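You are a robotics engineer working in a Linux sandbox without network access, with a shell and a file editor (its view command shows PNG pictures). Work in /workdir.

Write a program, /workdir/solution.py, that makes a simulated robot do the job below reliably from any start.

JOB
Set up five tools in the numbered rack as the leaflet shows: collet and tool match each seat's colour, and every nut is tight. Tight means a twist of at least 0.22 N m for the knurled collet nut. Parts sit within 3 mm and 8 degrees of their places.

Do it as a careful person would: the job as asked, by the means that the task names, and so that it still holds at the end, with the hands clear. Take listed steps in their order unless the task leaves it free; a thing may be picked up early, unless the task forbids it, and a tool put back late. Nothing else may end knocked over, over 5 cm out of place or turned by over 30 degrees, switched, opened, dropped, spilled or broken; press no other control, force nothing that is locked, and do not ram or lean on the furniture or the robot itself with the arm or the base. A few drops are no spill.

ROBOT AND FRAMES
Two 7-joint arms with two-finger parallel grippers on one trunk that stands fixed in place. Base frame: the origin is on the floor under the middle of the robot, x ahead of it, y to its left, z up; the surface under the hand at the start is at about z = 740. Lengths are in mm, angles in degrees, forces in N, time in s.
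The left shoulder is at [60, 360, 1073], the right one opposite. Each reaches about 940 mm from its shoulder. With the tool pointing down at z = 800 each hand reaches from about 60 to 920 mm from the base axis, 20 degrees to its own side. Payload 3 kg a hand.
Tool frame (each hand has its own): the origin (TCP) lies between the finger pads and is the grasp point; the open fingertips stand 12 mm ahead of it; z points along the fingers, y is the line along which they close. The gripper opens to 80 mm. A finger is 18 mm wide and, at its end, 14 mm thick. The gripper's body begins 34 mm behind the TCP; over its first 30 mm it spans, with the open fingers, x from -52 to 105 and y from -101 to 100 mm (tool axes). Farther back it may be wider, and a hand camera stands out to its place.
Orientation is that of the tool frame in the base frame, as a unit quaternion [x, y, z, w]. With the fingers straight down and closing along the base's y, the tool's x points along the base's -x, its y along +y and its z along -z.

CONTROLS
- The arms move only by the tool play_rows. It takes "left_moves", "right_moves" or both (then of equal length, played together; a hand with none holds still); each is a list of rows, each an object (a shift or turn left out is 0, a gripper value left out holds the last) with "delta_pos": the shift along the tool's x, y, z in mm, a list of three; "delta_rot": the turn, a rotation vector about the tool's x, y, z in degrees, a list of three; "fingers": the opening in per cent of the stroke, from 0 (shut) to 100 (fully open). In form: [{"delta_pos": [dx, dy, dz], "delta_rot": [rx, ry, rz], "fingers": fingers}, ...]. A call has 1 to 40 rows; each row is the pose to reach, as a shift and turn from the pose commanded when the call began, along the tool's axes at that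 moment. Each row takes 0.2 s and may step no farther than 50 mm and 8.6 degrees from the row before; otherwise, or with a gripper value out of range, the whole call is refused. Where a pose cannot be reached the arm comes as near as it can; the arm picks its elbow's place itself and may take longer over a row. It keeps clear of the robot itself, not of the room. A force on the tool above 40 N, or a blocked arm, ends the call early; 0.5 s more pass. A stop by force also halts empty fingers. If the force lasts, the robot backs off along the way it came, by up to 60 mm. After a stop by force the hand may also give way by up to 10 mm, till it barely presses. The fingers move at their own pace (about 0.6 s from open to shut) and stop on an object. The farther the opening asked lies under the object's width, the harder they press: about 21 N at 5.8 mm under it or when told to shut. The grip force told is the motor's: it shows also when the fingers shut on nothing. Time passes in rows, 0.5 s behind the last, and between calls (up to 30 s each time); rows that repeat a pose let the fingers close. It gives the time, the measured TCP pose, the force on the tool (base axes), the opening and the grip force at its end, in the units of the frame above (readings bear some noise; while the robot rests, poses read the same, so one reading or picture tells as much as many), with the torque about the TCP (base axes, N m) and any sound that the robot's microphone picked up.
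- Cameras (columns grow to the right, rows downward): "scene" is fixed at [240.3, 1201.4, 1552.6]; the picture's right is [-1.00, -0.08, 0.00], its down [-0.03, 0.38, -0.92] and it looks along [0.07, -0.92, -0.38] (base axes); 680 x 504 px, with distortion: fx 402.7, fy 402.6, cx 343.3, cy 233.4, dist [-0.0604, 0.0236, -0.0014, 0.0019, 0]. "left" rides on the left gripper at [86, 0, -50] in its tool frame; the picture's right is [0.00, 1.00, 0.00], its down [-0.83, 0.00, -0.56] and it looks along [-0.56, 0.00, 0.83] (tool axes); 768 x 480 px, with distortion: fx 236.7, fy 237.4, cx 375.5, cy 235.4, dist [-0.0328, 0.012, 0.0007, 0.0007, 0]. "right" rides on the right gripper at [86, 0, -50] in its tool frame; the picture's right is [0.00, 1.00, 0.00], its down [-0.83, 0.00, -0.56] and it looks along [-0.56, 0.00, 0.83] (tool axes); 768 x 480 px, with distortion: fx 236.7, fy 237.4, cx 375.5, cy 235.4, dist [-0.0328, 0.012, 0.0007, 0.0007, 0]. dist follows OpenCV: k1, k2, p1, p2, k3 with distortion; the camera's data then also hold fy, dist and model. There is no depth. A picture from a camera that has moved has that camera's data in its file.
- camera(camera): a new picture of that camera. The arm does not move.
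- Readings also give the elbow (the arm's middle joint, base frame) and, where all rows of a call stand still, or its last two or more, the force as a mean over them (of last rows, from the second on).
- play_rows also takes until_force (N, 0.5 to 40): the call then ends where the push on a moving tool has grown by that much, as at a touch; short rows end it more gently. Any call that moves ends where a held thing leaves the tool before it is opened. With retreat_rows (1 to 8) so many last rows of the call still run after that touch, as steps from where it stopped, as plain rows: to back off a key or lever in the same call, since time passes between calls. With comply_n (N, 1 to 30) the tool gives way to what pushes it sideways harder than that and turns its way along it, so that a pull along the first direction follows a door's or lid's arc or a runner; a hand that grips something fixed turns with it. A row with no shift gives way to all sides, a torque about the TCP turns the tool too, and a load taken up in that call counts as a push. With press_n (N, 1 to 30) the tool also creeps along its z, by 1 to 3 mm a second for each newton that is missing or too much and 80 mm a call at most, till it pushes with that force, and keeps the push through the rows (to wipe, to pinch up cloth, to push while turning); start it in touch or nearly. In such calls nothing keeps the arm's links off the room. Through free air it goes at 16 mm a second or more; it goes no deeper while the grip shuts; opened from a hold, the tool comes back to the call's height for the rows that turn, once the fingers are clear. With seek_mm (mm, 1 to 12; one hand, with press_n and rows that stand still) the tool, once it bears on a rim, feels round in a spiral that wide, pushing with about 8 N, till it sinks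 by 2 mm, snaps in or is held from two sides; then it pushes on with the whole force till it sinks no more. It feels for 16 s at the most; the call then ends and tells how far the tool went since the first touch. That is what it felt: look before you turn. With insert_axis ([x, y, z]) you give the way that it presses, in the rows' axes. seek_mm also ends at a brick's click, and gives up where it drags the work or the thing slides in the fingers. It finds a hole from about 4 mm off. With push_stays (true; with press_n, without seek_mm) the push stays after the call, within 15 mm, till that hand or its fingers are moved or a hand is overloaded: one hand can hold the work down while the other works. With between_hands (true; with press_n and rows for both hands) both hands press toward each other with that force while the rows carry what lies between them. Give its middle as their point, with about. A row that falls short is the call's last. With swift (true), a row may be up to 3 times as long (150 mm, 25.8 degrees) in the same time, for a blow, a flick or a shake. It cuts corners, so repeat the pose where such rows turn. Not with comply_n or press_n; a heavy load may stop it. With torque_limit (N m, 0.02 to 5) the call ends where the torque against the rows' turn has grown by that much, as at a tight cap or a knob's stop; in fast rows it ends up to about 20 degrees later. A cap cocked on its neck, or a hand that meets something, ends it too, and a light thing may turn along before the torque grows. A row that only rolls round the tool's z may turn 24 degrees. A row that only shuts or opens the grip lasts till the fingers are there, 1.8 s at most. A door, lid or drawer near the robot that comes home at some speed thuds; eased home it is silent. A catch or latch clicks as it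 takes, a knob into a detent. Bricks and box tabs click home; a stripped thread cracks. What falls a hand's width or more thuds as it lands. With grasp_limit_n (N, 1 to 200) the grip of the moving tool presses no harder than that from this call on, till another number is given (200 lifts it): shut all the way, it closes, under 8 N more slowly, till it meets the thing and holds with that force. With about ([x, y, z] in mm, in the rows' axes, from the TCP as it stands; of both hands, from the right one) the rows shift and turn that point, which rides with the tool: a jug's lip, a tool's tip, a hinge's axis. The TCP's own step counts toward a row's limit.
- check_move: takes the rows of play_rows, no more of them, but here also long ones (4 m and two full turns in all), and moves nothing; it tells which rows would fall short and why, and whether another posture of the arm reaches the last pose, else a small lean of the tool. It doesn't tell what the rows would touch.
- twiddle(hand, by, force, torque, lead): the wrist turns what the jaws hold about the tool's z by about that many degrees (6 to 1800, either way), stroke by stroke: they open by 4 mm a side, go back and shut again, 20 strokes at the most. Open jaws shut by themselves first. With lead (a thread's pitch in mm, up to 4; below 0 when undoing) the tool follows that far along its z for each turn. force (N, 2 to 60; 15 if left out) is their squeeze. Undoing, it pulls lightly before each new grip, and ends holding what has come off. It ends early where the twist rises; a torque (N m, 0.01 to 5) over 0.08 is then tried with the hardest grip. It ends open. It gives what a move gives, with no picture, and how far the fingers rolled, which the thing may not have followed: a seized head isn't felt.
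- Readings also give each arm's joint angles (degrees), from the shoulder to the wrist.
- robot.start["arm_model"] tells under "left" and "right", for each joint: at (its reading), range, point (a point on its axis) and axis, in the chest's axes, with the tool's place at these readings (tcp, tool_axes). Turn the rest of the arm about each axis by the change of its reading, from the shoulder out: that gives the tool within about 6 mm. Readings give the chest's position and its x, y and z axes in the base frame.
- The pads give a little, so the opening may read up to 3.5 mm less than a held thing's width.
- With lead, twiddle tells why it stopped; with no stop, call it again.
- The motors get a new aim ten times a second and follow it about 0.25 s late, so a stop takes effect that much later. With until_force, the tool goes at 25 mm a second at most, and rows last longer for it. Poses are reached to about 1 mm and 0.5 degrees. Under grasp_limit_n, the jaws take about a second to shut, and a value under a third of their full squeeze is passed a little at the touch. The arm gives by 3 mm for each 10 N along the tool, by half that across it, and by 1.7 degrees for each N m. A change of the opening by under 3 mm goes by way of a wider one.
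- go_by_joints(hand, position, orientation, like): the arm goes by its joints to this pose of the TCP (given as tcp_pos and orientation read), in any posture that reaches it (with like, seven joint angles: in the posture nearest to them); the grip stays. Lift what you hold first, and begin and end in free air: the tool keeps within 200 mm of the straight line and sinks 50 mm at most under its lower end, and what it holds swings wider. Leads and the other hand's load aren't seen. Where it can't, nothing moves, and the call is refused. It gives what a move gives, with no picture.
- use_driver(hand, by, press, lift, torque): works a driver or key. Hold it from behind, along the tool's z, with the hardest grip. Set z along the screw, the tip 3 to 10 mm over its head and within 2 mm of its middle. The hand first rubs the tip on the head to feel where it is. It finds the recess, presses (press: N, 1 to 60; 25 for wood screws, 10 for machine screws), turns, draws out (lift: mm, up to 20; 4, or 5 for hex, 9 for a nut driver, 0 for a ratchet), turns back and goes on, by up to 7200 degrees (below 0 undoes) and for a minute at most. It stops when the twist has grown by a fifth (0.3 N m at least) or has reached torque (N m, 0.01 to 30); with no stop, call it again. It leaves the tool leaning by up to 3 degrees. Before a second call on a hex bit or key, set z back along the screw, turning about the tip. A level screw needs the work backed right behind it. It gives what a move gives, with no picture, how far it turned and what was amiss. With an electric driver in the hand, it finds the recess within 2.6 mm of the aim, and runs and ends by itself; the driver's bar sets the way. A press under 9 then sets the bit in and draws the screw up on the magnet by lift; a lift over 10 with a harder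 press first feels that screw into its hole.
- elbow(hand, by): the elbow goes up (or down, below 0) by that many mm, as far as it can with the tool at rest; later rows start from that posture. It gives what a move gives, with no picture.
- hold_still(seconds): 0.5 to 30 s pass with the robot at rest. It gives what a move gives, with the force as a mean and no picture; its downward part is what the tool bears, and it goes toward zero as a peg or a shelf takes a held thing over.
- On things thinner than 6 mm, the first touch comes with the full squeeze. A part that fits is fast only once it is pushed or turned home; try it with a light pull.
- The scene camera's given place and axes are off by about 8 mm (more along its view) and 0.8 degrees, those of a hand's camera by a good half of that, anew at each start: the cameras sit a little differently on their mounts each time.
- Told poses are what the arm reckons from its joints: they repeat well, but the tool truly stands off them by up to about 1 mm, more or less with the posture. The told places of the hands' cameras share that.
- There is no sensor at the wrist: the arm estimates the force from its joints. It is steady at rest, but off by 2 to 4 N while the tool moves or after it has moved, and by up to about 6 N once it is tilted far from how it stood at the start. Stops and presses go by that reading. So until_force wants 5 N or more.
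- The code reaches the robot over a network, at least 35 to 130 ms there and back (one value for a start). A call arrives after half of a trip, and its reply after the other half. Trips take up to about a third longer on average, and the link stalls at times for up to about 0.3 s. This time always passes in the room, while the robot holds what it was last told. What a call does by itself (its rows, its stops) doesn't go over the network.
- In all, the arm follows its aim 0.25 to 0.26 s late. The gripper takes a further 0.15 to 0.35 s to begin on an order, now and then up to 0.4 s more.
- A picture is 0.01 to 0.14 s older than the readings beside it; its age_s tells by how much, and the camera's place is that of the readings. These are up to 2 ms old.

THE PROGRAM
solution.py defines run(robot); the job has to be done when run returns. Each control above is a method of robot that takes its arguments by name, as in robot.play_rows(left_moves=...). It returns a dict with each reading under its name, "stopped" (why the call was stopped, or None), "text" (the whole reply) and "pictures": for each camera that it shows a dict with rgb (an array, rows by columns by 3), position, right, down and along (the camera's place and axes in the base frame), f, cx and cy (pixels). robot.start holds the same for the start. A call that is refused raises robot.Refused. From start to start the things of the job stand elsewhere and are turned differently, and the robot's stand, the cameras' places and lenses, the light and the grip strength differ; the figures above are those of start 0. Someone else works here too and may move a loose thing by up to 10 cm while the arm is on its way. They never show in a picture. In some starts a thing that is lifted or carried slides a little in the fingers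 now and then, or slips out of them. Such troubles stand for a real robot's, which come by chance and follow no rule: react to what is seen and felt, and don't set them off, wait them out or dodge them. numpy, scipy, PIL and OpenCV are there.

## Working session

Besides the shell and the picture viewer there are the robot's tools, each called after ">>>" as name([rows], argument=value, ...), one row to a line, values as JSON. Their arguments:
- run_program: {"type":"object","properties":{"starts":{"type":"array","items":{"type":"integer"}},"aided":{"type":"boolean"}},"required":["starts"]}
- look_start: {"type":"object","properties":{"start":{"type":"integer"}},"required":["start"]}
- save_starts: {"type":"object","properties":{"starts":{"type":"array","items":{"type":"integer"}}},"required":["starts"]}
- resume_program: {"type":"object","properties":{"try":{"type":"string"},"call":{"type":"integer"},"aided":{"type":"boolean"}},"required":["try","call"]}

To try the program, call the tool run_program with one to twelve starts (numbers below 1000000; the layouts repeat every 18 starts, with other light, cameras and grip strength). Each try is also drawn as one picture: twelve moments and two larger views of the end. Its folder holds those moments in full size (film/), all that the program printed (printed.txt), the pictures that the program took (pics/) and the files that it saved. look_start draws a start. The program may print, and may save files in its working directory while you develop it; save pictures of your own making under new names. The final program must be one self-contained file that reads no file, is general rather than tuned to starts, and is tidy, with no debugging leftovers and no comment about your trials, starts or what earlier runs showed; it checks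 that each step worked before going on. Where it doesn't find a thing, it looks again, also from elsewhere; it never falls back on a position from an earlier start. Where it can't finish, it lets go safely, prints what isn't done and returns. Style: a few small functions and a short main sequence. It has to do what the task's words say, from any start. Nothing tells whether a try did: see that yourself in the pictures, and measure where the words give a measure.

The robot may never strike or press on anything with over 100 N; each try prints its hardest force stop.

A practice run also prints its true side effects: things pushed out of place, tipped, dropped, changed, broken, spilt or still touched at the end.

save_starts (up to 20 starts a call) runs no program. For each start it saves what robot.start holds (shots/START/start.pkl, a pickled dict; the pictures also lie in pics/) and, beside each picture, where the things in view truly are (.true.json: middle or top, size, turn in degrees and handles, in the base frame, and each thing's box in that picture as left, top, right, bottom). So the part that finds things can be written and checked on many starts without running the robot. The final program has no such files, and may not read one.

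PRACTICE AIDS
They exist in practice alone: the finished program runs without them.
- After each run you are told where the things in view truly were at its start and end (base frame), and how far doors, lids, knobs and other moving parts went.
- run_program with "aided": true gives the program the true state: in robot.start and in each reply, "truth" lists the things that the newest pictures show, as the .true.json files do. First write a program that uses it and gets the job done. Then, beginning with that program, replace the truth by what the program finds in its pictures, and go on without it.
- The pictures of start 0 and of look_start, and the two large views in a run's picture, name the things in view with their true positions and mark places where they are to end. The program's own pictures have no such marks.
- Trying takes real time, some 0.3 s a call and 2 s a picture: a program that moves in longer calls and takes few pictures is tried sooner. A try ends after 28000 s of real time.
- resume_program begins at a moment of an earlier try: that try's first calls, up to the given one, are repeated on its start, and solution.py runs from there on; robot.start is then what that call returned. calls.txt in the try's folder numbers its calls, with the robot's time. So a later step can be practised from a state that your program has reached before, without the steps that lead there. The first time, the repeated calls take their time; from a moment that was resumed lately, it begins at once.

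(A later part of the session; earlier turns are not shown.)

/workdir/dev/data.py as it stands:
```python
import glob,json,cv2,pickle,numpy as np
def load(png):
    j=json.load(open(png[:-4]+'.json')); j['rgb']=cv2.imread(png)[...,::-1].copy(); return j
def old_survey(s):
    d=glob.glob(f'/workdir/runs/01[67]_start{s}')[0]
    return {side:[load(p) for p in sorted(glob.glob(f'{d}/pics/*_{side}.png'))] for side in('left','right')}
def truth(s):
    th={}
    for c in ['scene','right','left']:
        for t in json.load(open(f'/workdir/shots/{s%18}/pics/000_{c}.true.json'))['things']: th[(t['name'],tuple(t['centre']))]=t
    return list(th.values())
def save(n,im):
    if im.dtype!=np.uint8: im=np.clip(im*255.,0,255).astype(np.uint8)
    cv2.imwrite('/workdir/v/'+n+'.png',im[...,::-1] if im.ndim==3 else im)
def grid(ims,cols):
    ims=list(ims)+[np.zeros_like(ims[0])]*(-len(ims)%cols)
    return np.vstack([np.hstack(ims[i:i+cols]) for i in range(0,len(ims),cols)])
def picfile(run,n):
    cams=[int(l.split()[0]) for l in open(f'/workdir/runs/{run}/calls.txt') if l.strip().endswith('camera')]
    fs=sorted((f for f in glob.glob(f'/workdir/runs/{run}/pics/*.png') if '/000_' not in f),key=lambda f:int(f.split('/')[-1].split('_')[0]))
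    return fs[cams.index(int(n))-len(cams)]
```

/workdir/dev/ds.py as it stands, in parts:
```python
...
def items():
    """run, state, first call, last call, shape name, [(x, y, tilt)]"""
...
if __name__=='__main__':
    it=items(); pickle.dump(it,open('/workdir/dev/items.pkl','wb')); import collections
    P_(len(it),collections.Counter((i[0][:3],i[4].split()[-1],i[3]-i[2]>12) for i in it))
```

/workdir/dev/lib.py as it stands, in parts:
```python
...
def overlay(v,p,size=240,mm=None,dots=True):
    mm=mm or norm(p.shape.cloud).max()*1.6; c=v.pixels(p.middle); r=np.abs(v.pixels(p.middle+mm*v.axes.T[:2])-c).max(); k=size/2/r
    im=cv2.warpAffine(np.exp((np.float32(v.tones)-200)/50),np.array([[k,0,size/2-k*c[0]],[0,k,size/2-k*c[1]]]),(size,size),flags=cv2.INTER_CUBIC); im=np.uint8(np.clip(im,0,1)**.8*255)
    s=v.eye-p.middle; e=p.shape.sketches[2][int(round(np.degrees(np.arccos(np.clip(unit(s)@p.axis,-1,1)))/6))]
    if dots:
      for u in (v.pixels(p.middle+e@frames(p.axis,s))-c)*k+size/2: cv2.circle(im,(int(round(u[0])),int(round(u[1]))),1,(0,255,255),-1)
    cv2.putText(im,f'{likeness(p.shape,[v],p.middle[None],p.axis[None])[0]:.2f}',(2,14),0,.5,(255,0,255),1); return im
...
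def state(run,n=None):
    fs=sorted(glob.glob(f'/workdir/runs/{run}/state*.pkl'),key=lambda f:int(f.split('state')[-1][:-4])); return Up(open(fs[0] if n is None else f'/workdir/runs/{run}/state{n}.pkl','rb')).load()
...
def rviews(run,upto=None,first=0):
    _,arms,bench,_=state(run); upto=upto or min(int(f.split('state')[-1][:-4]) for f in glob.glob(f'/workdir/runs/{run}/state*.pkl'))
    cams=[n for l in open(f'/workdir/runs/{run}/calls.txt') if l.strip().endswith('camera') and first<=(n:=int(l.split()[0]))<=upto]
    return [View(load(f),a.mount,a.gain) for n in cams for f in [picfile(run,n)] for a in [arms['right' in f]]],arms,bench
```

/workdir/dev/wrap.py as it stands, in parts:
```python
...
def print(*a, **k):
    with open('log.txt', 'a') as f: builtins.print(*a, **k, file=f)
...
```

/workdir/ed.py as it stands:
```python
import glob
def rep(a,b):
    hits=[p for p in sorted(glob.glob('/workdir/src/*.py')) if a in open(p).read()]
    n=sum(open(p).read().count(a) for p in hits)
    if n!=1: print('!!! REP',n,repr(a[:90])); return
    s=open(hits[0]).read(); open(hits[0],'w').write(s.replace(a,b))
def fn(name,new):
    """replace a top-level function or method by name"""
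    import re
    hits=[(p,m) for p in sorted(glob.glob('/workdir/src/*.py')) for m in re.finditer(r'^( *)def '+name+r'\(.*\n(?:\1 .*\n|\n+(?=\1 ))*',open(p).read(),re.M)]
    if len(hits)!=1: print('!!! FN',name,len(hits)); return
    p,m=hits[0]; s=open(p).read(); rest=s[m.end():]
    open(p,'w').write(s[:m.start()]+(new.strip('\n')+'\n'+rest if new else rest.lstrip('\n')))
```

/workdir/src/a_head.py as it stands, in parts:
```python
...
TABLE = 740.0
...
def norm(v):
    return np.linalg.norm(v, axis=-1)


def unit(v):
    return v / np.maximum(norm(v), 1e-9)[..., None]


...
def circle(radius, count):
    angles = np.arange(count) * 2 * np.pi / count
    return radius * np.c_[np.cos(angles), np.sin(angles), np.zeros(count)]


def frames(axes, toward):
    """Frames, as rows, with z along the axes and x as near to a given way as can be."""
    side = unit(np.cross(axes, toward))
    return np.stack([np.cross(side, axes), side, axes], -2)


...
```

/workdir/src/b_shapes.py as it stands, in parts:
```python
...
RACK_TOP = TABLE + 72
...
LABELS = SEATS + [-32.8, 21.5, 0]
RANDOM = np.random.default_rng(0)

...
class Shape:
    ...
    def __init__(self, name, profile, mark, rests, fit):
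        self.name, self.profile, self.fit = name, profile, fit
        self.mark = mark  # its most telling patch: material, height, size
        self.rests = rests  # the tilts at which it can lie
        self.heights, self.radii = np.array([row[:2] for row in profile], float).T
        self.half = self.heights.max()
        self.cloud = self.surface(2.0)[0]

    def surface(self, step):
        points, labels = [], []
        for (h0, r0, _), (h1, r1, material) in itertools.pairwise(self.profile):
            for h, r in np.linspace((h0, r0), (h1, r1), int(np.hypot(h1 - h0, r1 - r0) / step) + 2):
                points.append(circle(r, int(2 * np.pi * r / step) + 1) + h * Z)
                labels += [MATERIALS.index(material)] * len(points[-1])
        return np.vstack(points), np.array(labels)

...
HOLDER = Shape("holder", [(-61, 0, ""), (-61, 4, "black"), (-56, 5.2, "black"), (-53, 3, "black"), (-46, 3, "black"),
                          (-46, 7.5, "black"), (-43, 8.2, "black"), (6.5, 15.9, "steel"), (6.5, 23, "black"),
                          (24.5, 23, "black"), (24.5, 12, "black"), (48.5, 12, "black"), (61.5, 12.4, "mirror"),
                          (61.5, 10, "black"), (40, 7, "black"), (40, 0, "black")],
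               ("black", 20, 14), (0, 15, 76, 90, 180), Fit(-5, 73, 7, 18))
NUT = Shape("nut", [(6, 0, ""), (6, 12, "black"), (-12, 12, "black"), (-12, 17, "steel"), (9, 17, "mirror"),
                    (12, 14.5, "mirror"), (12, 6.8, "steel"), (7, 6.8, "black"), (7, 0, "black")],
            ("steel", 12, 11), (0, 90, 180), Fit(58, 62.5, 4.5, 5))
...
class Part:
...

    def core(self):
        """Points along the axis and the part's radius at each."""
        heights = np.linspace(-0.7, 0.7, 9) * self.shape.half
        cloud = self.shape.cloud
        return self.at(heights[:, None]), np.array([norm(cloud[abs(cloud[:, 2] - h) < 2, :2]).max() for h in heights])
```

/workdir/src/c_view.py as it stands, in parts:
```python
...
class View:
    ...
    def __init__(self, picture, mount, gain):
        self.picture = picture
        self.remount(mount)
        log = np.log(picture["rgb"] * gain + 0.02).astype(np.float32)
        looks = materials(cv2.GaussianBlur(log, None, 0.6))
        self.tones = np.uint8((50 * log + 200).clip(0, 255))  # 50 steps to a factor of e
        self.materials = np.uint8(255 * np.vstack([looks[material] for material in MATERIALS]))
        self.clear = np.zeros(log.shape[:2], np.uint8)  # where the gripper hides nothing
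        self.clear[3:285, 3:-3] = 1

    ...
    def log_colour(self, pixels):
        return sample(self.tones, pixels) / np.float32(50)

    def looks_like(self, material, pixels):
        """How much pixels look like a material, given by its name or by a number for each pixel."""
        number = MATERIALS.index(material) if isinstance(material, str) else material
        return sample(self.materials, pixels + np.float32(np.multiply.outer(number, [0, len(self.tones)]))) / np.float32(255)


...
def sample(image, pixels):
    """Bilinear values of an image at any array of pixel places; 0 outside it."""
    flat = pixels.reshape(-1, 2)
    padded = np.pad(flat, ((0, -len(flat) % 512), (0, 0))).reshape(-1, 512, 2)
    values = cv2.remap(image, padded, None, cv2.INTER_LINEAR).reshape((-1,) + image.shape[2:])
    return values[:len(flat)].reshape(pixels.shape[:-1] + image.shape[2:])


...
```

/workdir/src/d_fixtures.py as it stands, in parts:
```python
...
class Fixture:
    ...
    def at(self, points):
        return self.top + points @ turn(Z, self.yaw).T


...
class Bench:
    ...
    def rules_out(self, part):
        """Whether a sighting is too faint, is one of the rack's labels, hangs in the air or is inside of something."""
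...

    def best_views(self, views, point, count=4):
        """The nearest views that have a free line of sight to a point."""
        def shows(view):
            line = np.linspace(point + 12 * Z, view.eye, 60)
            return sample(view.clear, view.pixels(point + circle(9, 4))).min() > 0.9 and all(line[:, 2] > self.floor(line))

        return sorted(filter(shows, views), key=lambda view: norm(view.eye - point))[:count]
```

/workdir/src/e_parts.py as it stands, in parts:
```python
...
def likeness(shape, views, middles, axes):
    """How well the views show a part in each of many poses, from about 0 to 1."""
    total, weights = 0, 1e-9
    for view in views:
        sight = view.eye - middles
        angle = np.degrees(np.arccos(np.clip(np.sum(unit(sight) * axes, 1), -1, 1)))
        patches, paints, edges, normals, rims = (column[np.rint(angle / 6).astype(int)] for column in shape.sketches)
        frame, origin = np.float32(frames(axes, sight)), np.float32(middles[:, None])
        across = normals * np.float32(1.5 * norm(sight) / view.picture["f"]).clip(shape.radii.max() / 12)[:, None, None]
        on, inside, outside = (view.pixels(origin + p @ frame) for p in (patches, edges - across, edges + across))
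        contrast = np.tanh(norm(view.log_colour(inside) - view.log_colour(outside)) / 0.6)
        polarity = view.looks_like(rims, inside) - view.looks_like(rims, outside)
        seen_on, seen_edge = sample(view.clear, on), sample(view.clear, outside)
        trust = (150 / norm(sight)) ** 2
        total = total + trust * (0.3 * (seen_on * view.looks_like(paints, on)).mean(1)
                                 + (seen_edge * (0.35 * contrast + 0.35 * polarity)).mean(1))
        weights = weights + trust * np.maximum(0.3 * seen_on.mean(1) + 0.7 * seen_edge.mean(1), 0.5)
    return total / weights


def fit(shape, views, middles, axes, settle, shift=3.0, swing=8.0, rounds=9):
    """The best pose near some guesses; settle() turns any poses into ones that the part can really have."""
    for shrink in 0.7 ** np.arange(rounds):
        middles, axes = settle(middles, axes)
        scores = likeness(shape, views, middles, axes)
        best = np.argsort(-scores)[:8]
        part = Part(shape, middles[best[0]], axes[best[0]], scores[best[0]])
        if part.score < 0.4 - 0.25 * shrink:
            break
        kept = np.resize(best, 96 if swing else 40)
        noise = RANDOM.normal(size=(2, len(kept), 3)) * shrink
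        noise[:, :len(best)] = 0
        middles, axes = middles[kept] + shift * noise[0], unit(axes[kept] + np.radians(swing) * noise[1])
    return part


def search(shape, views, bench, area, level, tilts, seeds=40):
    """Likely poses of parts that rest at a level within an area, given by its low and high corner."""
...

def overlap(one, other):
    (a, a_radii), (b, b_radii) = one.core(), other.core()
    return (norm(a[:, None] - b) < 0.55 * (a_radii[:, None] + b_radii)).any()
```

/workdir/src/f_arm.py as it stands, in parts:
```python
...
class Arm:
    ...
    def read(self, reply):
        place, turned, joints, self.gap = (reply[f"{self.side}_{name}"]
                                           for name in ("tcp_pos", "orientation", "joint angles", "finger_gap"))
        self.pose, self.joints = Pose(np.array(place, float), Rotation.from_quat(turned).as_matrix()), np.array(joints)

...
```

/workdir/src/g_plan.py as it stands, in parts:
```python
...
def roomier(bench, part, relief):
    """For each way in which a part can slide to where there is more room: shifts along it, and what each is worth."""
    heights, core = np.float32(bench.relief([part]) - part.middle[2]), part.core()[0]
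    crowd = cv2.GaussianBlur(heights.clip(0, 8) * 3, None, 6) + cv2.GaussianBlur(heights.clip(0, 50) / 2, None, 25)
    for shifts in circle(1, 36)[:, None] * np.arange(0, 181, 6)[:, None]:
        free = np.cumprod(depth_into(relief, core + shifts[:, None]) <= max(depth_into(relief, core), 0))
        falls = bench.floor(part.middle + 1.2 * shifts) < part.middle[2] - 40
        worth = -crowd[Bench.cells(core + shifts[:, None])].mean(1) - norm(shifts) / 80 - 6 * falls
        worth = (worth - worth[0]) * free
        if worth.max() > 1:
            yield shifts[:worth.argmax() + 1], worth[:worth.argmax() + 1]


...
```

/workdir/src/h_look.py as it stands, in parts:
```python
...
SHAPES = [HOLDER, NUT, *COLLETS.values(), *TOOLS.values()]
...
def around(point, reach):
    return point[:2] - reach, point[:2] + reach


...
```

```bash
cd /workdir; cp -r src /tmp/src_028; cat > /tmp/e.py <<'EOF'
from ed import *
rep('''[(6, 0, ""), (6, 12, "black"), (-12, 12, "black"), (-12, 17, "steel"), (9, 17, "mirror"),
                    (12, 14.5, "mirror"), (12, 6.8, "steel"), (7, 6.8, "black"), (7, 0, "black")]''','''[(6, 0, ""), (6, 6.8, "wood"), (6, 12.5, "steel"), (-12, 12.5, "mirror"), (-12, 16.5, "steel"),
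                    (9, 17, "mirror"), (12, 14.5, "mirror"), (12, 6.8, "steel"), (7, 6.8, "black"), (7, 0, "black")]''')
rep('''        self.cloud = self.surface(2.0)[0]
''','''        self.cloud = self.surface(2.0)[0]
        self.core = np.linspace(-0.7, 0.7, 9) * self.half
        self.core_radii = np.array([norm(self.cloud[abs(self.cloud[:, 2] - height) < 2, :2]).max() for height in self.core])
''')
fn('core','''
    def core(self):
        return self.at(self.shape.core[:, None])
''')
rep("part.core()[0]","part.core()")
fn('overlap','''
def overlap(one, other):
    return (norm(one.core()[:, None] - other.core()) < 0.55 * (one.shape.core_radii[:, None] + other.shape.core_radii)).any()
''')
fn('best_views','''
    def hidden(self, points, eye, parts):
        """Whether a fixture or one of some parts is between points and an eye."""
        lines = np.linspace(points, eye, 70)
        cells, heights = self.cells(lines), lines[..., 2]
        inside = heights < np.where(heights > RACK_TOP - 8, self.solid[cells], self.footing[cells])
        for part in parts:
            near = norm(lines - part.middle) < part.shape.half + 20
            inside[near] |= (norm(lines[near, None] - part.core()) < part.shape.core_radii).any(1)
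        return inside.any(0)

    def best_views(self, views, point, count=4):
        """The nearest views that have a free line of sight to a point."""
        def shows(view):
            framed = sample(view.clear, view.pixels(point + circle(9, 4))).min() > 0.9
            return framed and not self.hidden(point[None] + 6 * Z, view.eye, self.seated)[0]

        return list(itertools.islice(filter(shows, sorted(views, key=lambda view: norm(view.eye - point))), count))
''')
rep('''def fit(shape, views''','''def isolation(part, views, bench):
    """How far a part hides wood that ought to show, while the wood round it does show, from 0 to 1."""
    others = [other for other in bench.loose + bench.seated if other.shape is not part.shape]
    cloud, marks = part.cloud() - part.middle, []
    for view in views:
        ways = circle(1, 24) @ frames(unit(view.eye - part.middle), X)
        rim = cloud[(cloud @ ways.T).argmax(0)]
        points = part.middle + np.array([0.3 * rim, 0.7 * rim, ways * (np.sum(rim * ways, 1)[:, None] + 6)])
        behind = view.eye + (points - view.eye) * (TABLE + 0.5 - view.eye[2]) / (points - view.eye)[..., 2:]
        pixels = view.pixels(points)
        odd = sample(view.clear, pixels) * (1 - view.looks_like("wood", pixels)) * ~bench.hidden(behind, view.eye, others)
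        marks.append(odd[:2].mean() - 2 * odd[2].mean())
    return np.clip(marks, 0, 1).mean()


def fit(shape, views''')
rep('''        self.tones = np.uint8((50 * log + 200).clip(0, 255))  # 50 steps to a factor of e''','''        light = log.mean(2, keepdims=True)
        vivid = log + BOOST * cv2.GaussianBlur(log - light, None, 0.6) / (1 + (0.15 / np.exp(light)) ** 2)
        self.tones = np.uint8((50 * vivid + 200).clip(0, 255))  # 50 steps to a factor of e''')
rep("RANDOM = np","BOOST = float(__import__('os').environ.get('BOOST', 2))\nRANDOM = np")
EOF
PYTHONPATH=. python /tmp/e.py; cat > dev/t9.py <<'EOF'
__name__='x'; exec(open('/workdir/dev/ds.py').read())
tag,k,K=sys.argv[1],int(sys.argv[2]),int(sys.argv[3]); it=pickle.load(open('/workdir/dev/items.pkl','rb')); out=[]; last=None
runs=sorted({i[0] for i in it})[k::K]
for idx,(run,n,a,b,name,tr) in enumerate(it):
    if run not in runs or (run[:3]=='027' and name=='nut' and b-a<12 and idx%3): continue
    if (run,a)!=last: vs=rviews(run,b,a)[0]; last=(run,a)
    B=state(run,n)[2]; B.mirages=[]; sh=next(s for s in SHAPES if s.name==name)
    if run[:3]=='030': B.loose=[p for p in B.loose if p.shape is HOLDER]
    area=B.area() if len(vs)>4 else around(np.mean([v.eye for v in vs],0),170)
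    area=np.maximum(area[0],B.area()[0]),np.minimum(area[1],B.area()[1])
    found=[p for level in (TABLE,B.stand.top[2],RACK_TOP) for p in search(sh,vs,B,area,level,sh.rests) if p.score>0.3]
    rows=[]
    for p in found:
        v4=B.best_views(vs,p.middle,8); s4=likeness(sh,v4[:4],p.middle[None],p.axis[None])[0] if v4 else 0
        each=[likeness(sh,[v],p.middle[None],p.axis[None])[0] for v in v4]
        d=[norm(p.middle[:2]-t[:2]) for t in tr]; j=int(np.argmin(d)) if d else -1; hit=j if d and d[j]<(14 if sh is NUT else 7) else -1
        rows.append(dict(m=p.middle,a=p.axis,s=p.score,s4=s4,each=each,iso=isolation(p,v4[:4],B) if v4 else 0,hit=hit,near=min(d or [99]),out=bool(B.rules_out(replace(p,score=1))),rel=p.middle-B.rack.top))
    out.append((idx,rows))
pickle.dump(out,open(f'/tmp/ev_{tag}_{k}.pkl','wb'))
EOF
cd dev; export OMP_NUM_THREADS=1 OPENBLAS_NUM_THREADS=1; time ( (BOOST=0 python t9.py b0 0 1 &  BOOST=2 python t9.py b2 0 1; wait) 2>&1 | tail -5 )
```

```text
Still running in the background as job /tmp/bash_jobs.1000/66150a789e20 (pid 7970).
```

```bash
cd /workdir; cat > dev/t10.py <<'EOF'
import pickle,sys,glob,numpy as np
np.set_printoptions(suppress=True,precision=2,linewidth=200)
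it=pickle.load(open('/workdir/dev/items.pkl','rb'))
def load(tag): return sorted(sum((pickle.load(open(f,'rb')) for f in glob.glob(f'/tmp/ev_{tag}_*.pkl')),[]),key=lambda x:x[0])
def split(tag):
    T,M,miss=[],[],[]
    for idx,rows in load(tag):
        run,n,a,b,name,tr=it[idx]; kind=name if name in('nut','holder','white tool','white collet') else name.split()[1]
        for r in rows: r.update(kind=kind,idx=idx,full=b-a>12,run=run)
        for j,t in enumerate(tr):
            h=[r for r in rows if r['hit']==j and not r['out']]
            if h: T.append(dict(max(h,key=lambda r:r['s']),tilt=t[2]))
            elif b-a>12 and (run[:3]!='027' or t[2]) or t[2] and name!='nut': miss.append((idx,run[:3]+run[-2:],name,int(t[0]),int(t[1]),t[2]))
        M+=[r for r in rows if r['near']>40 and not r['out'] and run[:3]!='030']
    return T,M,miss
def q(x,ps): return np.percentile(x,ps) if len(x) else ''
if __name__=='__main__':
  for tag in sys.argv[1:]:
    T,M,miss=split(tag); print(tag,'missed',miss)
    for kind in ('nut','white tool','tool','white collet','collet','holder'):
        for lab,sel in (('up',lambda r:r['tilt']<20),('lie',lambda r:20<=r['tilt']<160),('inv',lambda r:r['tilt']>=160)):
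            t=[r for r in T if r['kind']==kind and sel(r)]
            if t: print(f'{kind:12} {lab:4}{len(t):4}','s',q([r['s'] for r in t],[0,10,50]),'iso',q([r['iso'] for r in t],[10,25,50]))
        m=[r for r in M if r['kind']==kind]; print(f'{kind:12} MIR {len(m):4}','s',q([r['s'] for r in m],[100,98,90]),'iso',q([r['iso'] for r in m],[100,98,90]))
EOF
```

```text
(no output)
```

```bash
cd /workdir/dev; cat /tmp/bash_jobs.1000/66150a789e20/std*; python t10.py b0 b2
```

```text
real	9m43.164s
user	18m3.610s
sys	0m6.705s
b0 missed [(0, '03072', 'nut', 694, -49, 180), (0, '03072', 'nut', 568, 12, 90), (0, '03072', 'nut', 568, -73, 180), (5, '03072', 'nut', 568, 12, 90), (14, '03073', 'white tool', 577, -270, 90), (15, '03073', 'nut', 640, 91, 90), (20, '03074', 'nut', 491, 43, 180), (30, '03075', 'nut', 600, -67, 0), (30, '03075', 'nut', 670, -210, 180), (31, '03075', 'yellow tool', 486, -211, 90), (33, '03075', 'white collet', 652, -238, 85), (35, '03075', 'nut', 600, -67, 0), (36, '03075', 'yellow tool', 486, -211, 90), (38, '03075', 'white collet', 652, -238, 85), (40, '03076', 'nut', 642, -71, 90), (43, '03076', 'yellow tool', 583, 2, 90), (46, '03076', 'nut', 642, -71, 90), (50, '03076', 'white collet', 489, 41, 85), (52, '03077', 'nut', 652, -166, 0), (52, '03077', 'nut', 646, -217, 0), (56, '03077', 'nut', 652, -166, 0), (56, '03077', 'nut', 646, -217, 0), (60, '02757', 'holder', 818, 245, 90), (60, '02757', 'holder', 795, 381, 90), (61, '02757', 'holder', 818, 245, 90), (61, '02757', 'holder', 795, 381, 90), (77, '02757', 'red collet', 579, 61, 85), (87, '02758', 'white tool', 586, -179, 90), (105, '02759', 'holder', 658, 383, 90), (105, '02759', 'holder', 769, 116, 90), (105, '02759', 'holder', 858, 266, 90), (106, '02759', 'holder', 858, 266, 90), (150, '02762',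 'red collet', 559, 235, 85), (151, '02762', 'red collet', 559, 235, 85), (175, '02765', 'holder', 666, -11, 90), (186, '02765', 'red tool', 622, 167, 84)]
nut          up    53 s [0.46 0.58 0.69] iso [0.33 0.5  0.59]
nut          lie   15 s [0.39 0.42 0.49] iso [0.   0.03 0.11]
nut          inv   10 s [0.43 0.49 0.56] iso [0.   0.21 0.26]
nut          MIR  957 s [0.75 0.61 0.57] iso [0.84 0.68 0.26]
white tool   lie   18 s [0.43 0.53 0.63] iso [0.09 0.12 0.18]
white tool   MIR  714 s [0.77 0.6  0.53] iso [0.26 0.09 0.  ]
tool         up     4 s [0.34 0.34 0.35] iso [0. 0. 0.]
tool         lie   28 s [0.64 0.69 0.75] iso [0.34 0.64 0.76]
tool         MIR  363 s [0.72 0.7  0.62] iso [0.83 0.8  0.3 ]
white collet up     2 s [0.73 0.73 0.74] iso [0.55 0.56 0.57]
white collet lie   12 s [0.63 0.63 0.69] iso [0.66 0.75 0.9 ]
white collet MIR  301 s [0.69 0.68 0.62] iso [0.08 0.05 0.01]
collet       up     4 s [0.79 0.79 0.79] iso [0.75 0.79 0.83]
collet       lie   38 s [0.72 0.73 0.78] iso [0.15 0.54 0.87]
collet       MIR  167 s [0.81 0.71 0.62] iso [0.31 0.19 0.01]
holder       lie    9 s [0.69 0.69 0.71] iso [0.91 0.94 0.95]
holder       MIR   82 s [0.65 0.6  0.48] iso [0.55 0.2  0.04]
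b2 missed [(0, '03072', 'nut', 694, -49, 180), (0, '03072', 'nut', 568, 12, 90), (0, '03072', 'nut', 568, -73, 180), (5, '03072', 'nut', 568, 12, 90), (14, '03073', 'white tool', 577, -270, 90), (15, '03073', 'nut', 640, 91, 90), (20, '03074', 'nut', 491, 43, 180), (30, '03075', 'nut', 600, -67, 0), (30, '03075', 'nut', 670, -210, 180), (31, '03075', 'yellow tool', 486, -211, 90), (33, '03075', 'white collet', 652, -238, 85), (35, '03075', 'nut', 600, -67, 0), (36, '03075', 'yellow tool', 486, -211, 90), (38, '03075', 'white collet', 652, -238, 85), (40, '03076', 'nut', 642, -71, 90), (43, '03076', 'yellow tool', 583, 2, 90), (44, '03076', 'white collet', 489, 41, 85), (46, '03076', 'nut', 642, -71, 90), (50, '03076', 'white collet', 489, 41, 85), (52, '03077', 'nut', 652, -166, 0), (52, '03077', 'nut', 646, -217, 0), (52, '03077', 'nut', 684, -337, 180), (56, '03077', 'nut', 646, -217, 0), (60, '02757', 'holder', 818, 245, 90), (60, '02757', 'holder', 795, 381, 90), (61, '02757', 'holder', 818, 245, 90), (61, '02757', 'holder', 795, 381, 90), (77, '02757', 'red collet', 579, 61, 85), (105, '02759', 'holder', 658, 383, 90), (105, '02759', 'holder', 769, 116, 90), (105, '02759', 'holder', 858, 266, 90), (150, '02762', 'red collet', 559, 235, 85), (151, '02762', 'red collet', 559, 235, 85), (175, '02765', 'holder', 666, -11, 90), (186, '02765', 'red tool', 622, 167, 84)]
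nut          up    57 s [0.44 0.52 0.71] iso [0.33 0.48 0.59]
nut          lie   15 s [0.41 0.43 0.5 ] iso [0.01 0.06 0.13]
nut          inv    9 s [0.46 0.48 0.59] iso [0.16 0.27 0.29]
nut          MIR  971 s [0.76 0.63 0.58] iso [0.85 0.68 0.26]
white tool   lie   19 s [0.42 0.56 0.65] iso [0.09 0.13 0.15]
white tool   MIR  734 s [0.76 0.63 0.55] iso [0.36 0.11 0.01]
tool         up     4 s [0.39 0.39 0.46] iso [0. 0. 0.]
tool         lie   28 s [0.68 0.73 0.8 ] iso [0.36 0.62 0.75]
tool         MIR  368 s [0.74 0.71 0.64] iso [0.83 0.8  0.43]
white collet up     2 s [0.74 0.74 0.75] iso [0.53 0.55 0.58]
white collet lie   11 s [0.65 0.66 0.7 ] iso [0.67 0.83 0.9 ]
white collet MIR  309 s [0.7  0.67 0.62] iso [0.08 0.04 0.  ]
collet       up     4 s [0.83 0.84 0.85] iso [0.73 0.77 0.82]
collet       lie   38 s [0.75 0.78 0.82] iso [0.15 0.58 0.86]
collet       MIR  169 s [0.81 0.74 0.65] iso [0.3  0.18 0.01]
holder       lie   10 s [0.69 0.69 0.71] iso [0.82 0.94 0.95]
holder       MIR  103 s [0.69 0.59 0.49] iso [0.37 0.29 0.08]
```

```bash
cd /workdir/dev; cat > t11.py <<'EOF'
__name__='x'; exec(open('/workdir/dev/ds.py').read())
import t10
def show(rows,per=2,size=130,cols=12):
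    ims=[]; last=None
    for r in rows:
        run,n,a,b,name,tr=t10.it[r['idx']]
        if (run,a)!=last: vs=rviews(run,b,a)[0]; last=(run,a)
        B=state(run,n)[2]; p=Part(next(s for s in SHAPES if s.name==name),r['m'],r['a']); v=(B.best_views(vs,p.middle)+vs)[:per]
        ims+=[overlay(x,p,size) for x in v]; cv2.putText(ims[-1],f"{r['idx']} i{r['iso']:.2f}",(2,size-4),0,.45,(255,255,0),1)
    save('a',grid(ims,cols))
T,M,miss=t10.split(sys.argv[1]); exec(sys.argv[2])
EOF
sed -i 's/np.exp((np.float32(v.tones)-200)\/50)/np.float32(v.picture["rgb"])\/255/' lib.py; python t11.py b2 "show([r for r in T if r['kind']=='nut' and r['tilt']>20],2,140)"
```

```text
(no output)
```

View /workdir/v/a.png

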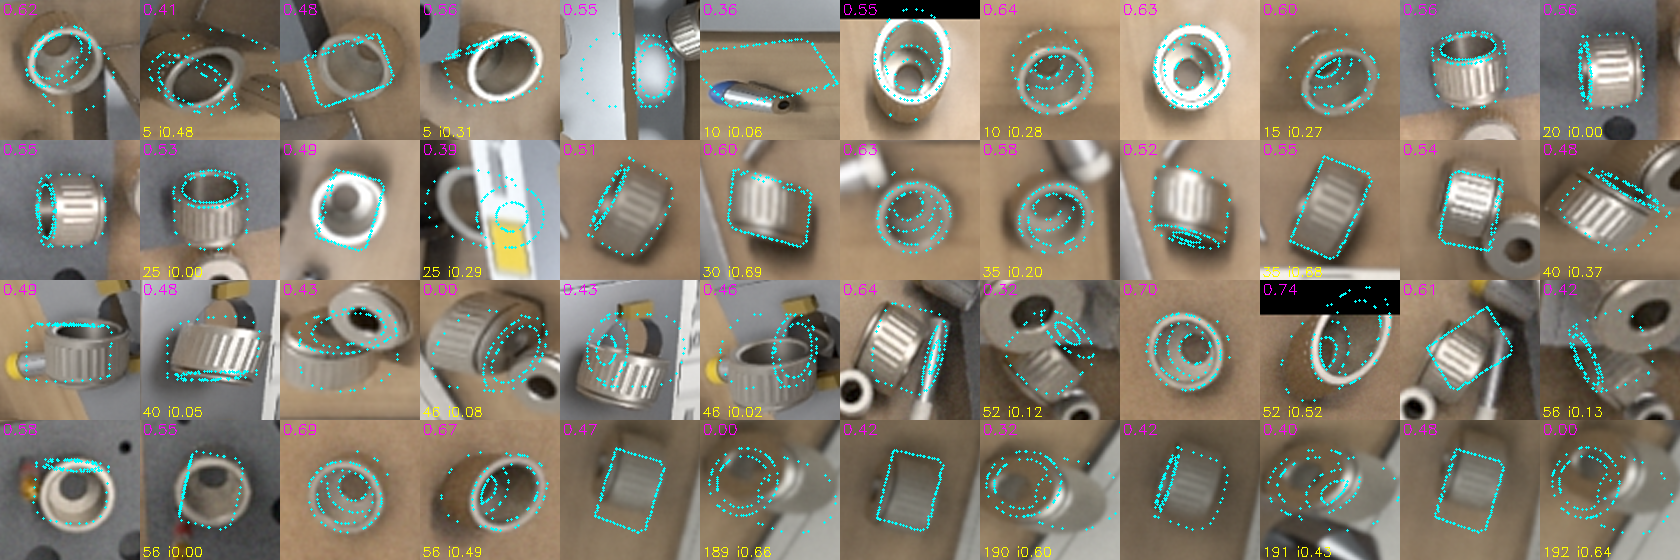

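```bash
cd /workdir/dev; python t11.py b2 "
R=[]
for kind,k in (('nut',10),('white tool',5),('tool',6),('white collet',4),('collet',5)):
    L=[]
    for r in sorted([r for r in M if r['kind']==kind],key=lambda r:-(r['s']+.3*r['iso'])):
        if len(L)<k and not any(x['run']==r['run'] and norm(x['m']-r['m'])<30 for x in L): L.append(r); P_(kind,r['idx'],r['rel'].round(),r['a'].round(1),round(r['s'],2),round(r['s4'],2),np.array(r['each']),round(r['iso'],2))
    R+=L
show(R,2,130)"
```

```text
nut 99 [-148.  -50.  -60.] [ 0. -0.  1.] 0.76 0.76 [0.81 0.76 0.69 0.74] 0.76
nut 143 [-146.  -86.  -59.] [0. 0. 1.] 0.71 0.71 [0.77 0.59] 0.65
nut 144 [ -58. -102.   18.] [ 0.6  0.8 -0.2] 0.54 0.54 [0.54] 0.6
nut 199 [-342.  486.  -52.] [-0.   0.9  0.4] 0.65 0.65 [0.65] 0.19
nut 144 [ 36. -80. -53.] [ 0.9  0.  -0.4] 0.69 0.69 [0.69] 0.0
nut 189 [ 36. -69. -53.] [ 0.9  0.  -0.4] 0.68 0.68 [0.68] 0.0
nut 191 [-33. 146.  19.] [ 0.9 -0.4 -0.3] 0.67 0.34 [0.34] 0.01
nut 144 [-40. -85. -54.] [-1.   0.   0.1] 0.67 0 [] 0
nut 143 [  26. -187.   18.] [-1.   0.  -0.2] 0.67 0.55 [0.5  0.67] 0.0
nut 192 [-36. -87. -53.] [-0.9  0.  -0.4] 0.66 0.66 [0.66] 0.0
white tool 183 [-28.  13.  11.] [0.  1.  0.2] 0.76 0.76 [0.76] 0.0
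white tool 183 [-24.  44.  11.] [ 1.  -0.1 -0.2] 0.75 0 [] 0
white tool 88 [ 25. -17.  19.] [-0.2  0.9 -0.4] 0.71 0 [] 0
white tool 194 [-27.  16.  10.] [ 0.1 -1.   0.1] 0.68 0.68 [0.68] 0.0
white tool 194 [-19.  53.  20.] [ 0.1  0.9 -0.4] 0.67 0.67 [0.67] 0.0
tool 162 [ 187. -438.  -60.] [1.  0.  0.2] 0.6 0.6 [0.6] 0.83
tool 115 [-218.  115.  -55.] [-0.8 -0.4 -0.4] 0.68 0.68 [0.65 0.72] 0.47
tool 113 [-208. -443.  -61.] [ 1.   0.1 -0.2] 0.52 0.52 [0.51 0.56] 0.8
tool 159 [-40.  21.  16.] [-0.9 -0.2 -0.3] 0.74 0.74 [0.74] 0.0
tool 81 [-144. -440.  -69.] [1. 0. 0.] 0.5 0.5 [0.45 0.51 0.53] 0.82
tool 81 [-298. -443.  -62.] [-1.  -0.1  0.2] 0.58 0.58 [0.56 0.65] 0.52
white collet 69 [-18. 192. -42.] [-0.1  0.9  0.4] 0.7 0 [] 0
white collet 165 [ 23. -31.  10.] [-0.6  0.8 -0. ] 0.69 0 [] 0
white collet 148 [   6. -202.  -45.] [-1.  -0.   0.1] 0.68 0.42 [0.68 0.21 0.32] 0.0
white collet 68 [-179. -177.  -61.] [-0.2 -0.9  0.3] 0.67 0.67 [0.67] 0.0
collet 75 [-33.  21.  18.] [ 0.1 -0.4 -0.9] 0.74 0.24 [0.24] 0.28
collet 70 [ -5. -49.  15.] [-0.8  0.1  0.6] 0.81 0.35 [0.22 0.81 0.18 0.24] 0.0
collet 179 [-103.  163.  -54.] [ 0.7 -0.  -0.8] 0.74 0.74 [0.74] 0.19
collet 110 [-59. 163.  13.] [0.9 0.2 0.4] 0.77 0.77 [0.77] 0.0
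collet 107 [-19. -57.  11.] [-1.  -0.1  0.3] 0.74 0.74 [0.74] 0.0
```

View /workdir/v/a.png

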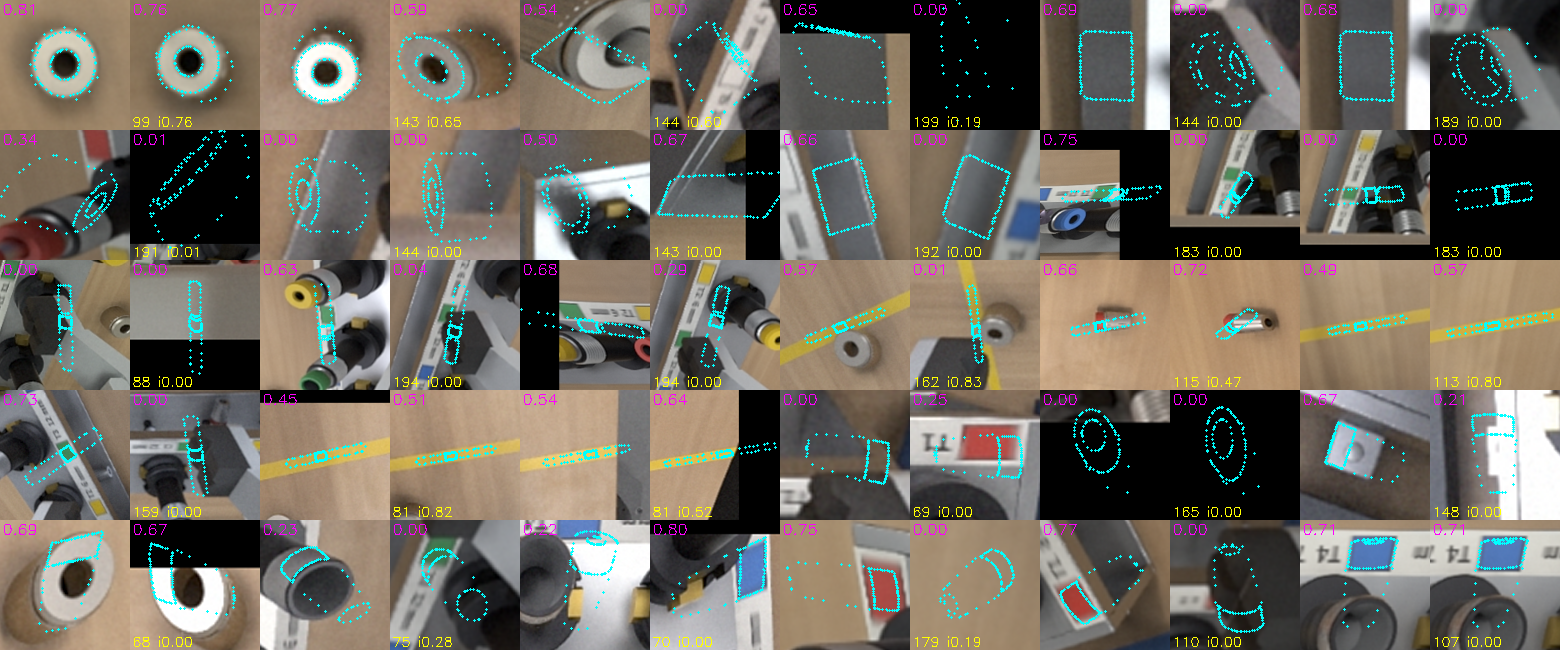

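```bash
cd /workdir/dev; cat > t12.py <<'EOF'
from t10 import *
def aslant(r): 
    t=np.degrees(np.arccos(np.clip(r['a'][2],-1,1))); return min(abs(t-x) for x in (0,85,90,180))
def m_s(r): return r['s']
def m_2(r): e=sorted(r['each'][:4]+[.3,.3])[::-1]; return e[1]
def m_avg(r): e=r['each'][:4]; return (sum(e)+.3*max(0,3-len(e)))/max(len(e),3)
def m_av2(r): e=r['each'][:5]; return (sum(e)+.25)/(len(e)+1)+.1
for tag in sys.argv[1:]:
  T,M,miss=split(tag); M=[r for r in M if not(r['kind']=='nut' and r['a'][2]>.98 and r['s']>.6 and r['iso']>.3)]; T=[r for r in T if r['tilt']>=20]
  print(tag,'views of true',np.bincount([len(r['each']) for r in T]))
  for name,f in (('s',m_s),('2nd',m_2),('avg',m_avg),('av2',m_av2),('av2+iso',lambda r:m_av2(r)+.2*r['iso']),('av2+iso-asl',lambda r:m_av2(r)+.2*r['iso']-.08*(aslant(r)>8))):
    o=f'{name:12}'
    for kind in ('nut','white tool','tool','white collet','collet'):
        t=np.array([f(r) for r in T if r['kind']==kind]); m=np.array([f(r) for r in M if r['kind']==kind]); n=len({r['idx'] for r in M if r['kind']==kind})
        o+=f' | {kind[:7]} T{q(t,[10,50])} M{q(m,[100,98])} ahead {np.mean([(m>x).sum()/n for x in t]):.2f}'
    print(o.replace('0.','.'))
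EOF
python t12.py b0 b2
```

```text
b0 views of true [ 1  8 27 44 48  2]
s            | nut T[.44 .52] M[.68 .6 ] ahead 15.08 | white t T[.53 .63] M[.77 .6 ] ahead 3.37 | tool T[.69 .75] M[.72 .7 ] ahead .10 | white c T[.63 .69] M[.69 .68] ahead 1.02 | collet T[.73 .78] M[.81 .71] ahead .04
2nd          | nut T[.3  .46] M[.58 .53] ahead 12.65 | white t T[.38 .59] M[.57 .54] ahead 7.01 | tool T[.64 .75] M[.64 .63] ahead .58 | white c T[.57 .72] M[.68 .65] ahead 3.56 | collet T[.68 .79] M[.62 .6 ] ahead .17
avg          | nut T[.35 .45] M[.55 .49] ahead 12.46 | white t T[.43 .53] M[.56 .53] ahead 4.85 | tool T[.58 .74] M[.58 .56] ahead .27 | white c T[.51 .67] M[.66 .61] ahead 3.21 | collet T[.59 .76] M[.58 .54] ahead .06
av2          | nut T[.44 .52] M[.58 .55] ahead 13.84 | white t T[.53 .59] M[.61 .57] ahead 3.75 | tool T[.63 .74] M[.64 .61] ahead .01 | white c T[.6  .67] M[.68 .63] ahead 2.35 | collet T[.66 .75] M[.63 .6 ] ahead .01
av2+iso      | nut T[.51 .55] M[.7  .59] ahead 7.19 | white t T[.57 .66] M[.61 .58] ahead 2.15 | tool T[.71 .89] M[.73 .64] ahead .04 | white c T[.78 .83] M[.68 .63] ahead .15 | collet T[.77 .91] M[.63 .6 ] ahead .00
av2+iso-asl  | nut T[.45 .53] M[.7  .58] ahead 9.98 | white t T[.55 .64] M[.61 .53] ahead 1.29 | tool T[.71 .88] M[.65 .63] ahead .16 | white c T[.75 .8 ] M[.6  .56] ahead .38 | collet T[.71 .91] M[.6  .56] ahead .00
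b2 views of true [ 0 10 25 44 49  2]
s            | nut T[.46 .54] M[.69 .61] ahead 15.72 | white t T[.56 .65] M[.76 .63] ahead 3.26 | tool T[.73 .8 ] M[.74 .71] ahead .04 | white c T[.66 .7 ] M[.7  .67] ahead .47 | collet T[.78 .82] M[.81 .74] ahead .01
2nd          | nut T[.3  .48] M[.6  .54] ahead 12.81 | white t T[.42 .62] M[.6  .56] ahead 6.17 | tool T[.71 .81] M[.67 .65] ahead .59 | white c T[.62 .74] M[.72 .65] ahead .66 | collet T[.72 .83] M[.68 .65] ahead .19
avg          | nut T[.36 .47] M[.56 .51] ahead 13.37 | white t T[.48 .55] M[.57 .55] ahead 4.06 | tool T[.6  .79] M[.61 .61] ahead .38 | white c T[.53 .7 ] M[.67 .6 ] ahead 1.31 | collet T[.62 .81] M[.65 .57] ahead .09
av2          | nut T[.46 .52] M[.59 .56] ahead 14.97 | white t T[.55 .62] M[.61 .58] ahead 3.15 | tool T[.67 .78] M[.65 .64] ahead .03 | white c T[.62 .69] M[.69 .62] ahead .35 | collet T[.68 .78] M[.65 .61] ahead .00
av2+iso      | nut T[.52 .59] M[.71 .61] ahead 7.06 | white t T[.58 .67] M[.61 .59] ahead 2.33 | tool T[.72 .93] M[.74 .7 ] ahead .07 | white c T[.79 .84] M[.69 .62] ahead .00 | collet T[.8  .94] M[.65 .62] ahead .00
av2+iso-asl  | nut T[.46 .54] M[.71 .61] ahead 1.10 | white t T[.56 .64] M[.61 .54] ahead 1.49 | tool T[.72 .92] M[.7  .69] ahead .18 | white c T[.76 .83] M[.63 .59] ahead .00 | collet T[.77 .93] M[.6  .59] ahead .00
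```

```bash
cd /workdir; cat > /tmp/e.py <<'EOF'
from ed import *
rep("contrast = np.tanh(norm(view.log_colour(inside) - view.log_colour(outside)) / 0.6)","contrast = np.tanh(norm(view.log_colour(inside) - view.log_colour(outside)) / CS)")
rep("RANDOM = np","CS = float(__import__('os').environ.get('CS', 0.6))\nSIDE = __import__('os').environ.get('SIDE', 'mirror')\nRANDOM = np")
rep('''(6, 12.5, "steel"), (-12, 12.5, "mirror"), (-12, 16.5, "steel"),
                    (9, 17, "mirror")''','''(6, 13, "mirror"), (-12, 13, "mirror"), (-12, 16.5, "steel"),
                    (9, 17, SIDE)''')
EOF
PYTHONPATH=. python /tmp/e.py; cd dev; sed -i "s/for p in search(sh,vs,B,area,level,sh.rests) if/for t in ([sh.rests] if sh is HOLDER else [[t] for t in sh.rests]) for p in search(sh,vs,B,area,level,t) if/; s/    if run not in runs or (run\[:3\]=='027' and name=='nut' and b-a<12 and idx%3): continue/    if run not in runs or (run[:3]=='027' and name=='nut' and (b-a<12 or idx%2)) or (len(sys.argv)>4 and name not in ('nut','white tool')): continue/" t9.py; export OMP_NUM_THREADS=1 OPENBLAS_NUM_THREADS=1; time ( (CS=0.6 python t9.py c6 0 1 x &  CS=0.3 python t9.py c3 0 1 x; wait) 2>&1 | tail -5 ); sed -i "s/for kind in ('nut','white tool','tool','white collet','collet'):/for kind in sorted({r['kind'] for r in T}-{'holder'}):/" t12.py;  python t10.py c6 c3 | grep -E "^(c[0-9]|nut|white tool)"; python t12.py c6 c3
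```

```text
c6 missed [(0, '03072', 'nut', 568, 12, 90), (14, '03073', 'white tool', 577, -270, 90), (15, '03073', 'nut', 640, 91, 90)]
nut          up    31 s [0.55 0.63 0.68] iso [0.1  0.28 0.49]
nut          lie   18 s [0.32 0.41 0.51] iso [0.   0.01 0.3 ]
nut          inv   14 s [0.42 0.48 0.61] iso [0.03 0.15 0.26]
nut          MIR 1688 s [0.69 0.61 0.54] iso [0.62 0.37 0.02]
white tool   up     1 s [0.3 0.3 0.3] iso [0. 0. 0.]
white tool   lie   19 s [0.42 0.55 0.65] iso [0.11 0.14 0.16]
white tool   MIR  751 s [0.75 0.63 0.55] iso [0.35 0.11 0.01]
c3 missed [(0, '03072', 'nut', 568, 12, 90), (14, '03073', 'white tool', 577, -270, 90), (15, '03073', 'nut', 640, 91, 90), (19, '03073', 'white tool', 577, -270, 90)]
nut          up    31 s [0.6  0.67 0.73] iso [0.06 0.25 0.46]
nut          lie   18 s [0.4  0.45 0.56] iso [0.   0.02 0.33]
nut          inv   14 s [0.45 0.53 0.64] iso [0.03 0.16 0.27]
nut          MIR 1770 s [0.73 0.65 0.58] iso [0.62 0.45 0.04]
white tool   up     1 s [0.35 0.35 0.35] iso [0. 0. 0.]
white tool   lie   18 s [0.59 0.62 0.69] iso [0.11 0.14 0.18]
white tool   MIR  769 s [0.78 0.66 0.57] iso [0.38 0.1  0.01]
c6 views of true [ 1  5 12 23  8  2]
s            | nut T[.42 .53] M[.69 .61] ahead 42.65 | white t T[.55 .65] M[.75 .63] ahead 3.55
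2nd          | nut T[.3  .48] M[.62 .54] ahead 46.40 | white t T[.39 .62] M[.61 .57] ahead 7.18
avg          | nut T[.35 .47] M[.55 .48] ahead 43.71 | white t T[.48 .55] M[.58 .55] ahead 4.21
av2          | nut T[.44 .52] M[.58 .55] ahead 43.75 | white t T[.53 .63] M[.61 .58] ahead 4.31
av2+iso      | nut T[.52 .58] M[.59 .55] ahead 17.00 | white t T[.57 .67] M[.61 .59] ahead 2.51
av2+iso-asl  | nut T[.47 .53] M[.59 .55] ahead 27.08 | white t T[.49 .67] M[.6  .54] ahead 2.21
c3 views of true [ 1  7 11 19  9  3]
s            | nut T[.46 .59] M[.73 .65] ahead 4.03 | white t T[.62 .69] M[.78 .66] ahead 1.02
2nd          | nut T[.3  .54] M[.64 .57] ahead 49.20 | white t T[.5  .66] M[.63 .59] ahead 5.21
avg          | nut T[.37 .53] M[.59 .52] ahead 48.30 | white t T[.5  .58] M[.61 .58] ahead 3.82
av2          | nut T[.47 .57] M[.6  .57] ahead 42.55 | white t T[.59 .65] M[.64 .6 ] ahead 1.57
av2+iso      | nut T[.55 .62] M[.62 .58] ahead 14.39 | white t T[.62 .69] M[.64 .61] ahead .23
av2+iso-asl  | nut T[.51 .58] M[.62 .57] ahead 21.36 | white t T[.61 .69] M[.61 .56] ahead .55
real	7m0.028s
user	13m29.691s
sys	0m3.305s
```

```bash
cd /workdir/dev; cat > t13.py <<'EOF'
from t10 import *
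def aslant(r): 
    t=np.degrees(np.arccos(np.clip(r['a'][2],-1,1))); return min(abs(t-x) for x in (0,85,90,180))
def f(r): e=r['each'][:5]; return (sum(e)+.25)/(len(e)+1)+.1+.2*r['iso']-.04*(aslant(r)>8)
T,M,miss=split(sys.argv[1]); M=[r for r in M if not(r['kind']=='nut' and r['a'][2]>.98 and r['s']>.6 and r['iso']>.3)]
for r in sorted(T,key=lambda r:r['kind']):
    if r['tilt']<20: continue
    m=np.array([f(x) for x in M if x['kind']==r['kind']]); n=len({x['idx'] for x in M if x['kind']==r['kind']})
    if (m>f(r)).sum(): print(r['kind'],r['idx'],r['tilt'],r['rel'].round(),r['a'].round(1),np.array(r['each']),f"iso {r['iso']:.2f} f {f(r):.2f} ahead {(m>f(r)).sum()/n:.1f}")
EOF
python t13.py c3
```

```text
nut 0 180 [  67. -193.  -60.] [0. 0. 1.] [0.48 0.5  0.47 0.4 ] iso 0.16 f 0.55 ahead 16.0
nut 0 180 [ -70. -215.  -53.] [-0.6  0.7 -0.3] [0.69 0.53 0.32] iso 0.17 f 0.54 ahead 27.1
nut 5 90 [ -61. -146.  -60.] [0. 0. 1.] [0.49] iso 0.42 f 0.56 ahead 12.1
nut 5 180 [ -59. -220.  -52.] [-0.2  0.9  0.4] [0.54 0.58 0.46] iso 0.30 f 0.58 ahead 4.3
nut 10 90 [ 54. 143.  18.] [-1.  -0.2  0.2] [0.59 0.44] iso 0.05 f 0.54 ahead 29.1
nut 20 90 [ 123. -250.  -36.] [-0.1  1.  -0.2] [0.56 0.61 0.62] iso 0.00 f 0.57 ahead 5.1
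nut 25 90 [ 123. -250.  -35.] [ 0.1  1.  -0.3] [0.6  0.57 0.58 0.62] iso 0.00 f 0.58 ahead 2.4
nut 25 180 [-89.  96. -60.] [ 0.  0. -1.] [0.63] iso 0.37 f 0.61 ahead 0.1
nut 40 90 [180. -85. -54.] [ 0.8 -0.6 -0.2] [0.61 0.57 0.42] iso 0.33 f 0.59 ahead 1.3
nut 40 90 [  51. -120.  -60.] [0. 0. 1.] [0.51 0.4  0.46] iso 0.33 f 0.57 ahead 5.9
nut 40 90 [  16. -141.   17.] [0.3 0.9 0.1] [0.61 0.56 0.61] iso 0.01 f 0.61 ahead 0.1
nut 46 90 [179. -80. -54.] [ 0.9 -0.4 -0.1] [] iso 0.00 f 0.35 ahead 242.9
nut 46 90 [  55. -115.  -60.] [0. 0. 1.] [0.42] iso 0.62 f 0.56 ahead 10.9
nut 46 90 [  19. -142.   17.] [0.5 0.9 0. ] [0.53 0.59] iso 0.00 f 0.56 ahead 10.9
nut 52 90 [  70. -125.  -53.] [-0.9  0.4  0.3] [0.66 0.4 ] iso 0.12 f 0.52 ahead 41.9
nut 189 90 [197.  -4. -60.] [ 0.  0. -1.] [0.4] iso 0.42 f 0.51 ahead 58.7
nut 190 90 [201.  -9. -53.] [ 1.  -0.1  0.3] [0.52] iso 0.67 f 0.58 ahead 3.7
nut 191 90 [195. -12. -54.] [-0.1 -1.   0.1] [0.48 0.38 0.48] iso 0.42 f 0.58 ahead 2.7
nut 192 90 [199. -18. -54.] [-1.   0.1 -0.2] [0.55] iso 0.67 f 0.60 ahead 0.7
white tool 55 90 [  68. -101.  -54.] [ 0.4  0.9 -0.4] [0.72 0.37] iso 0.27 f 0.56 ahead 3.6
white tool 197 90 [ -26. -111.    5.] [ 1.   0.2 -0. ] [0.68 0.35 0.61] iso 0.14 f 0.60 ahead 0.1
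```

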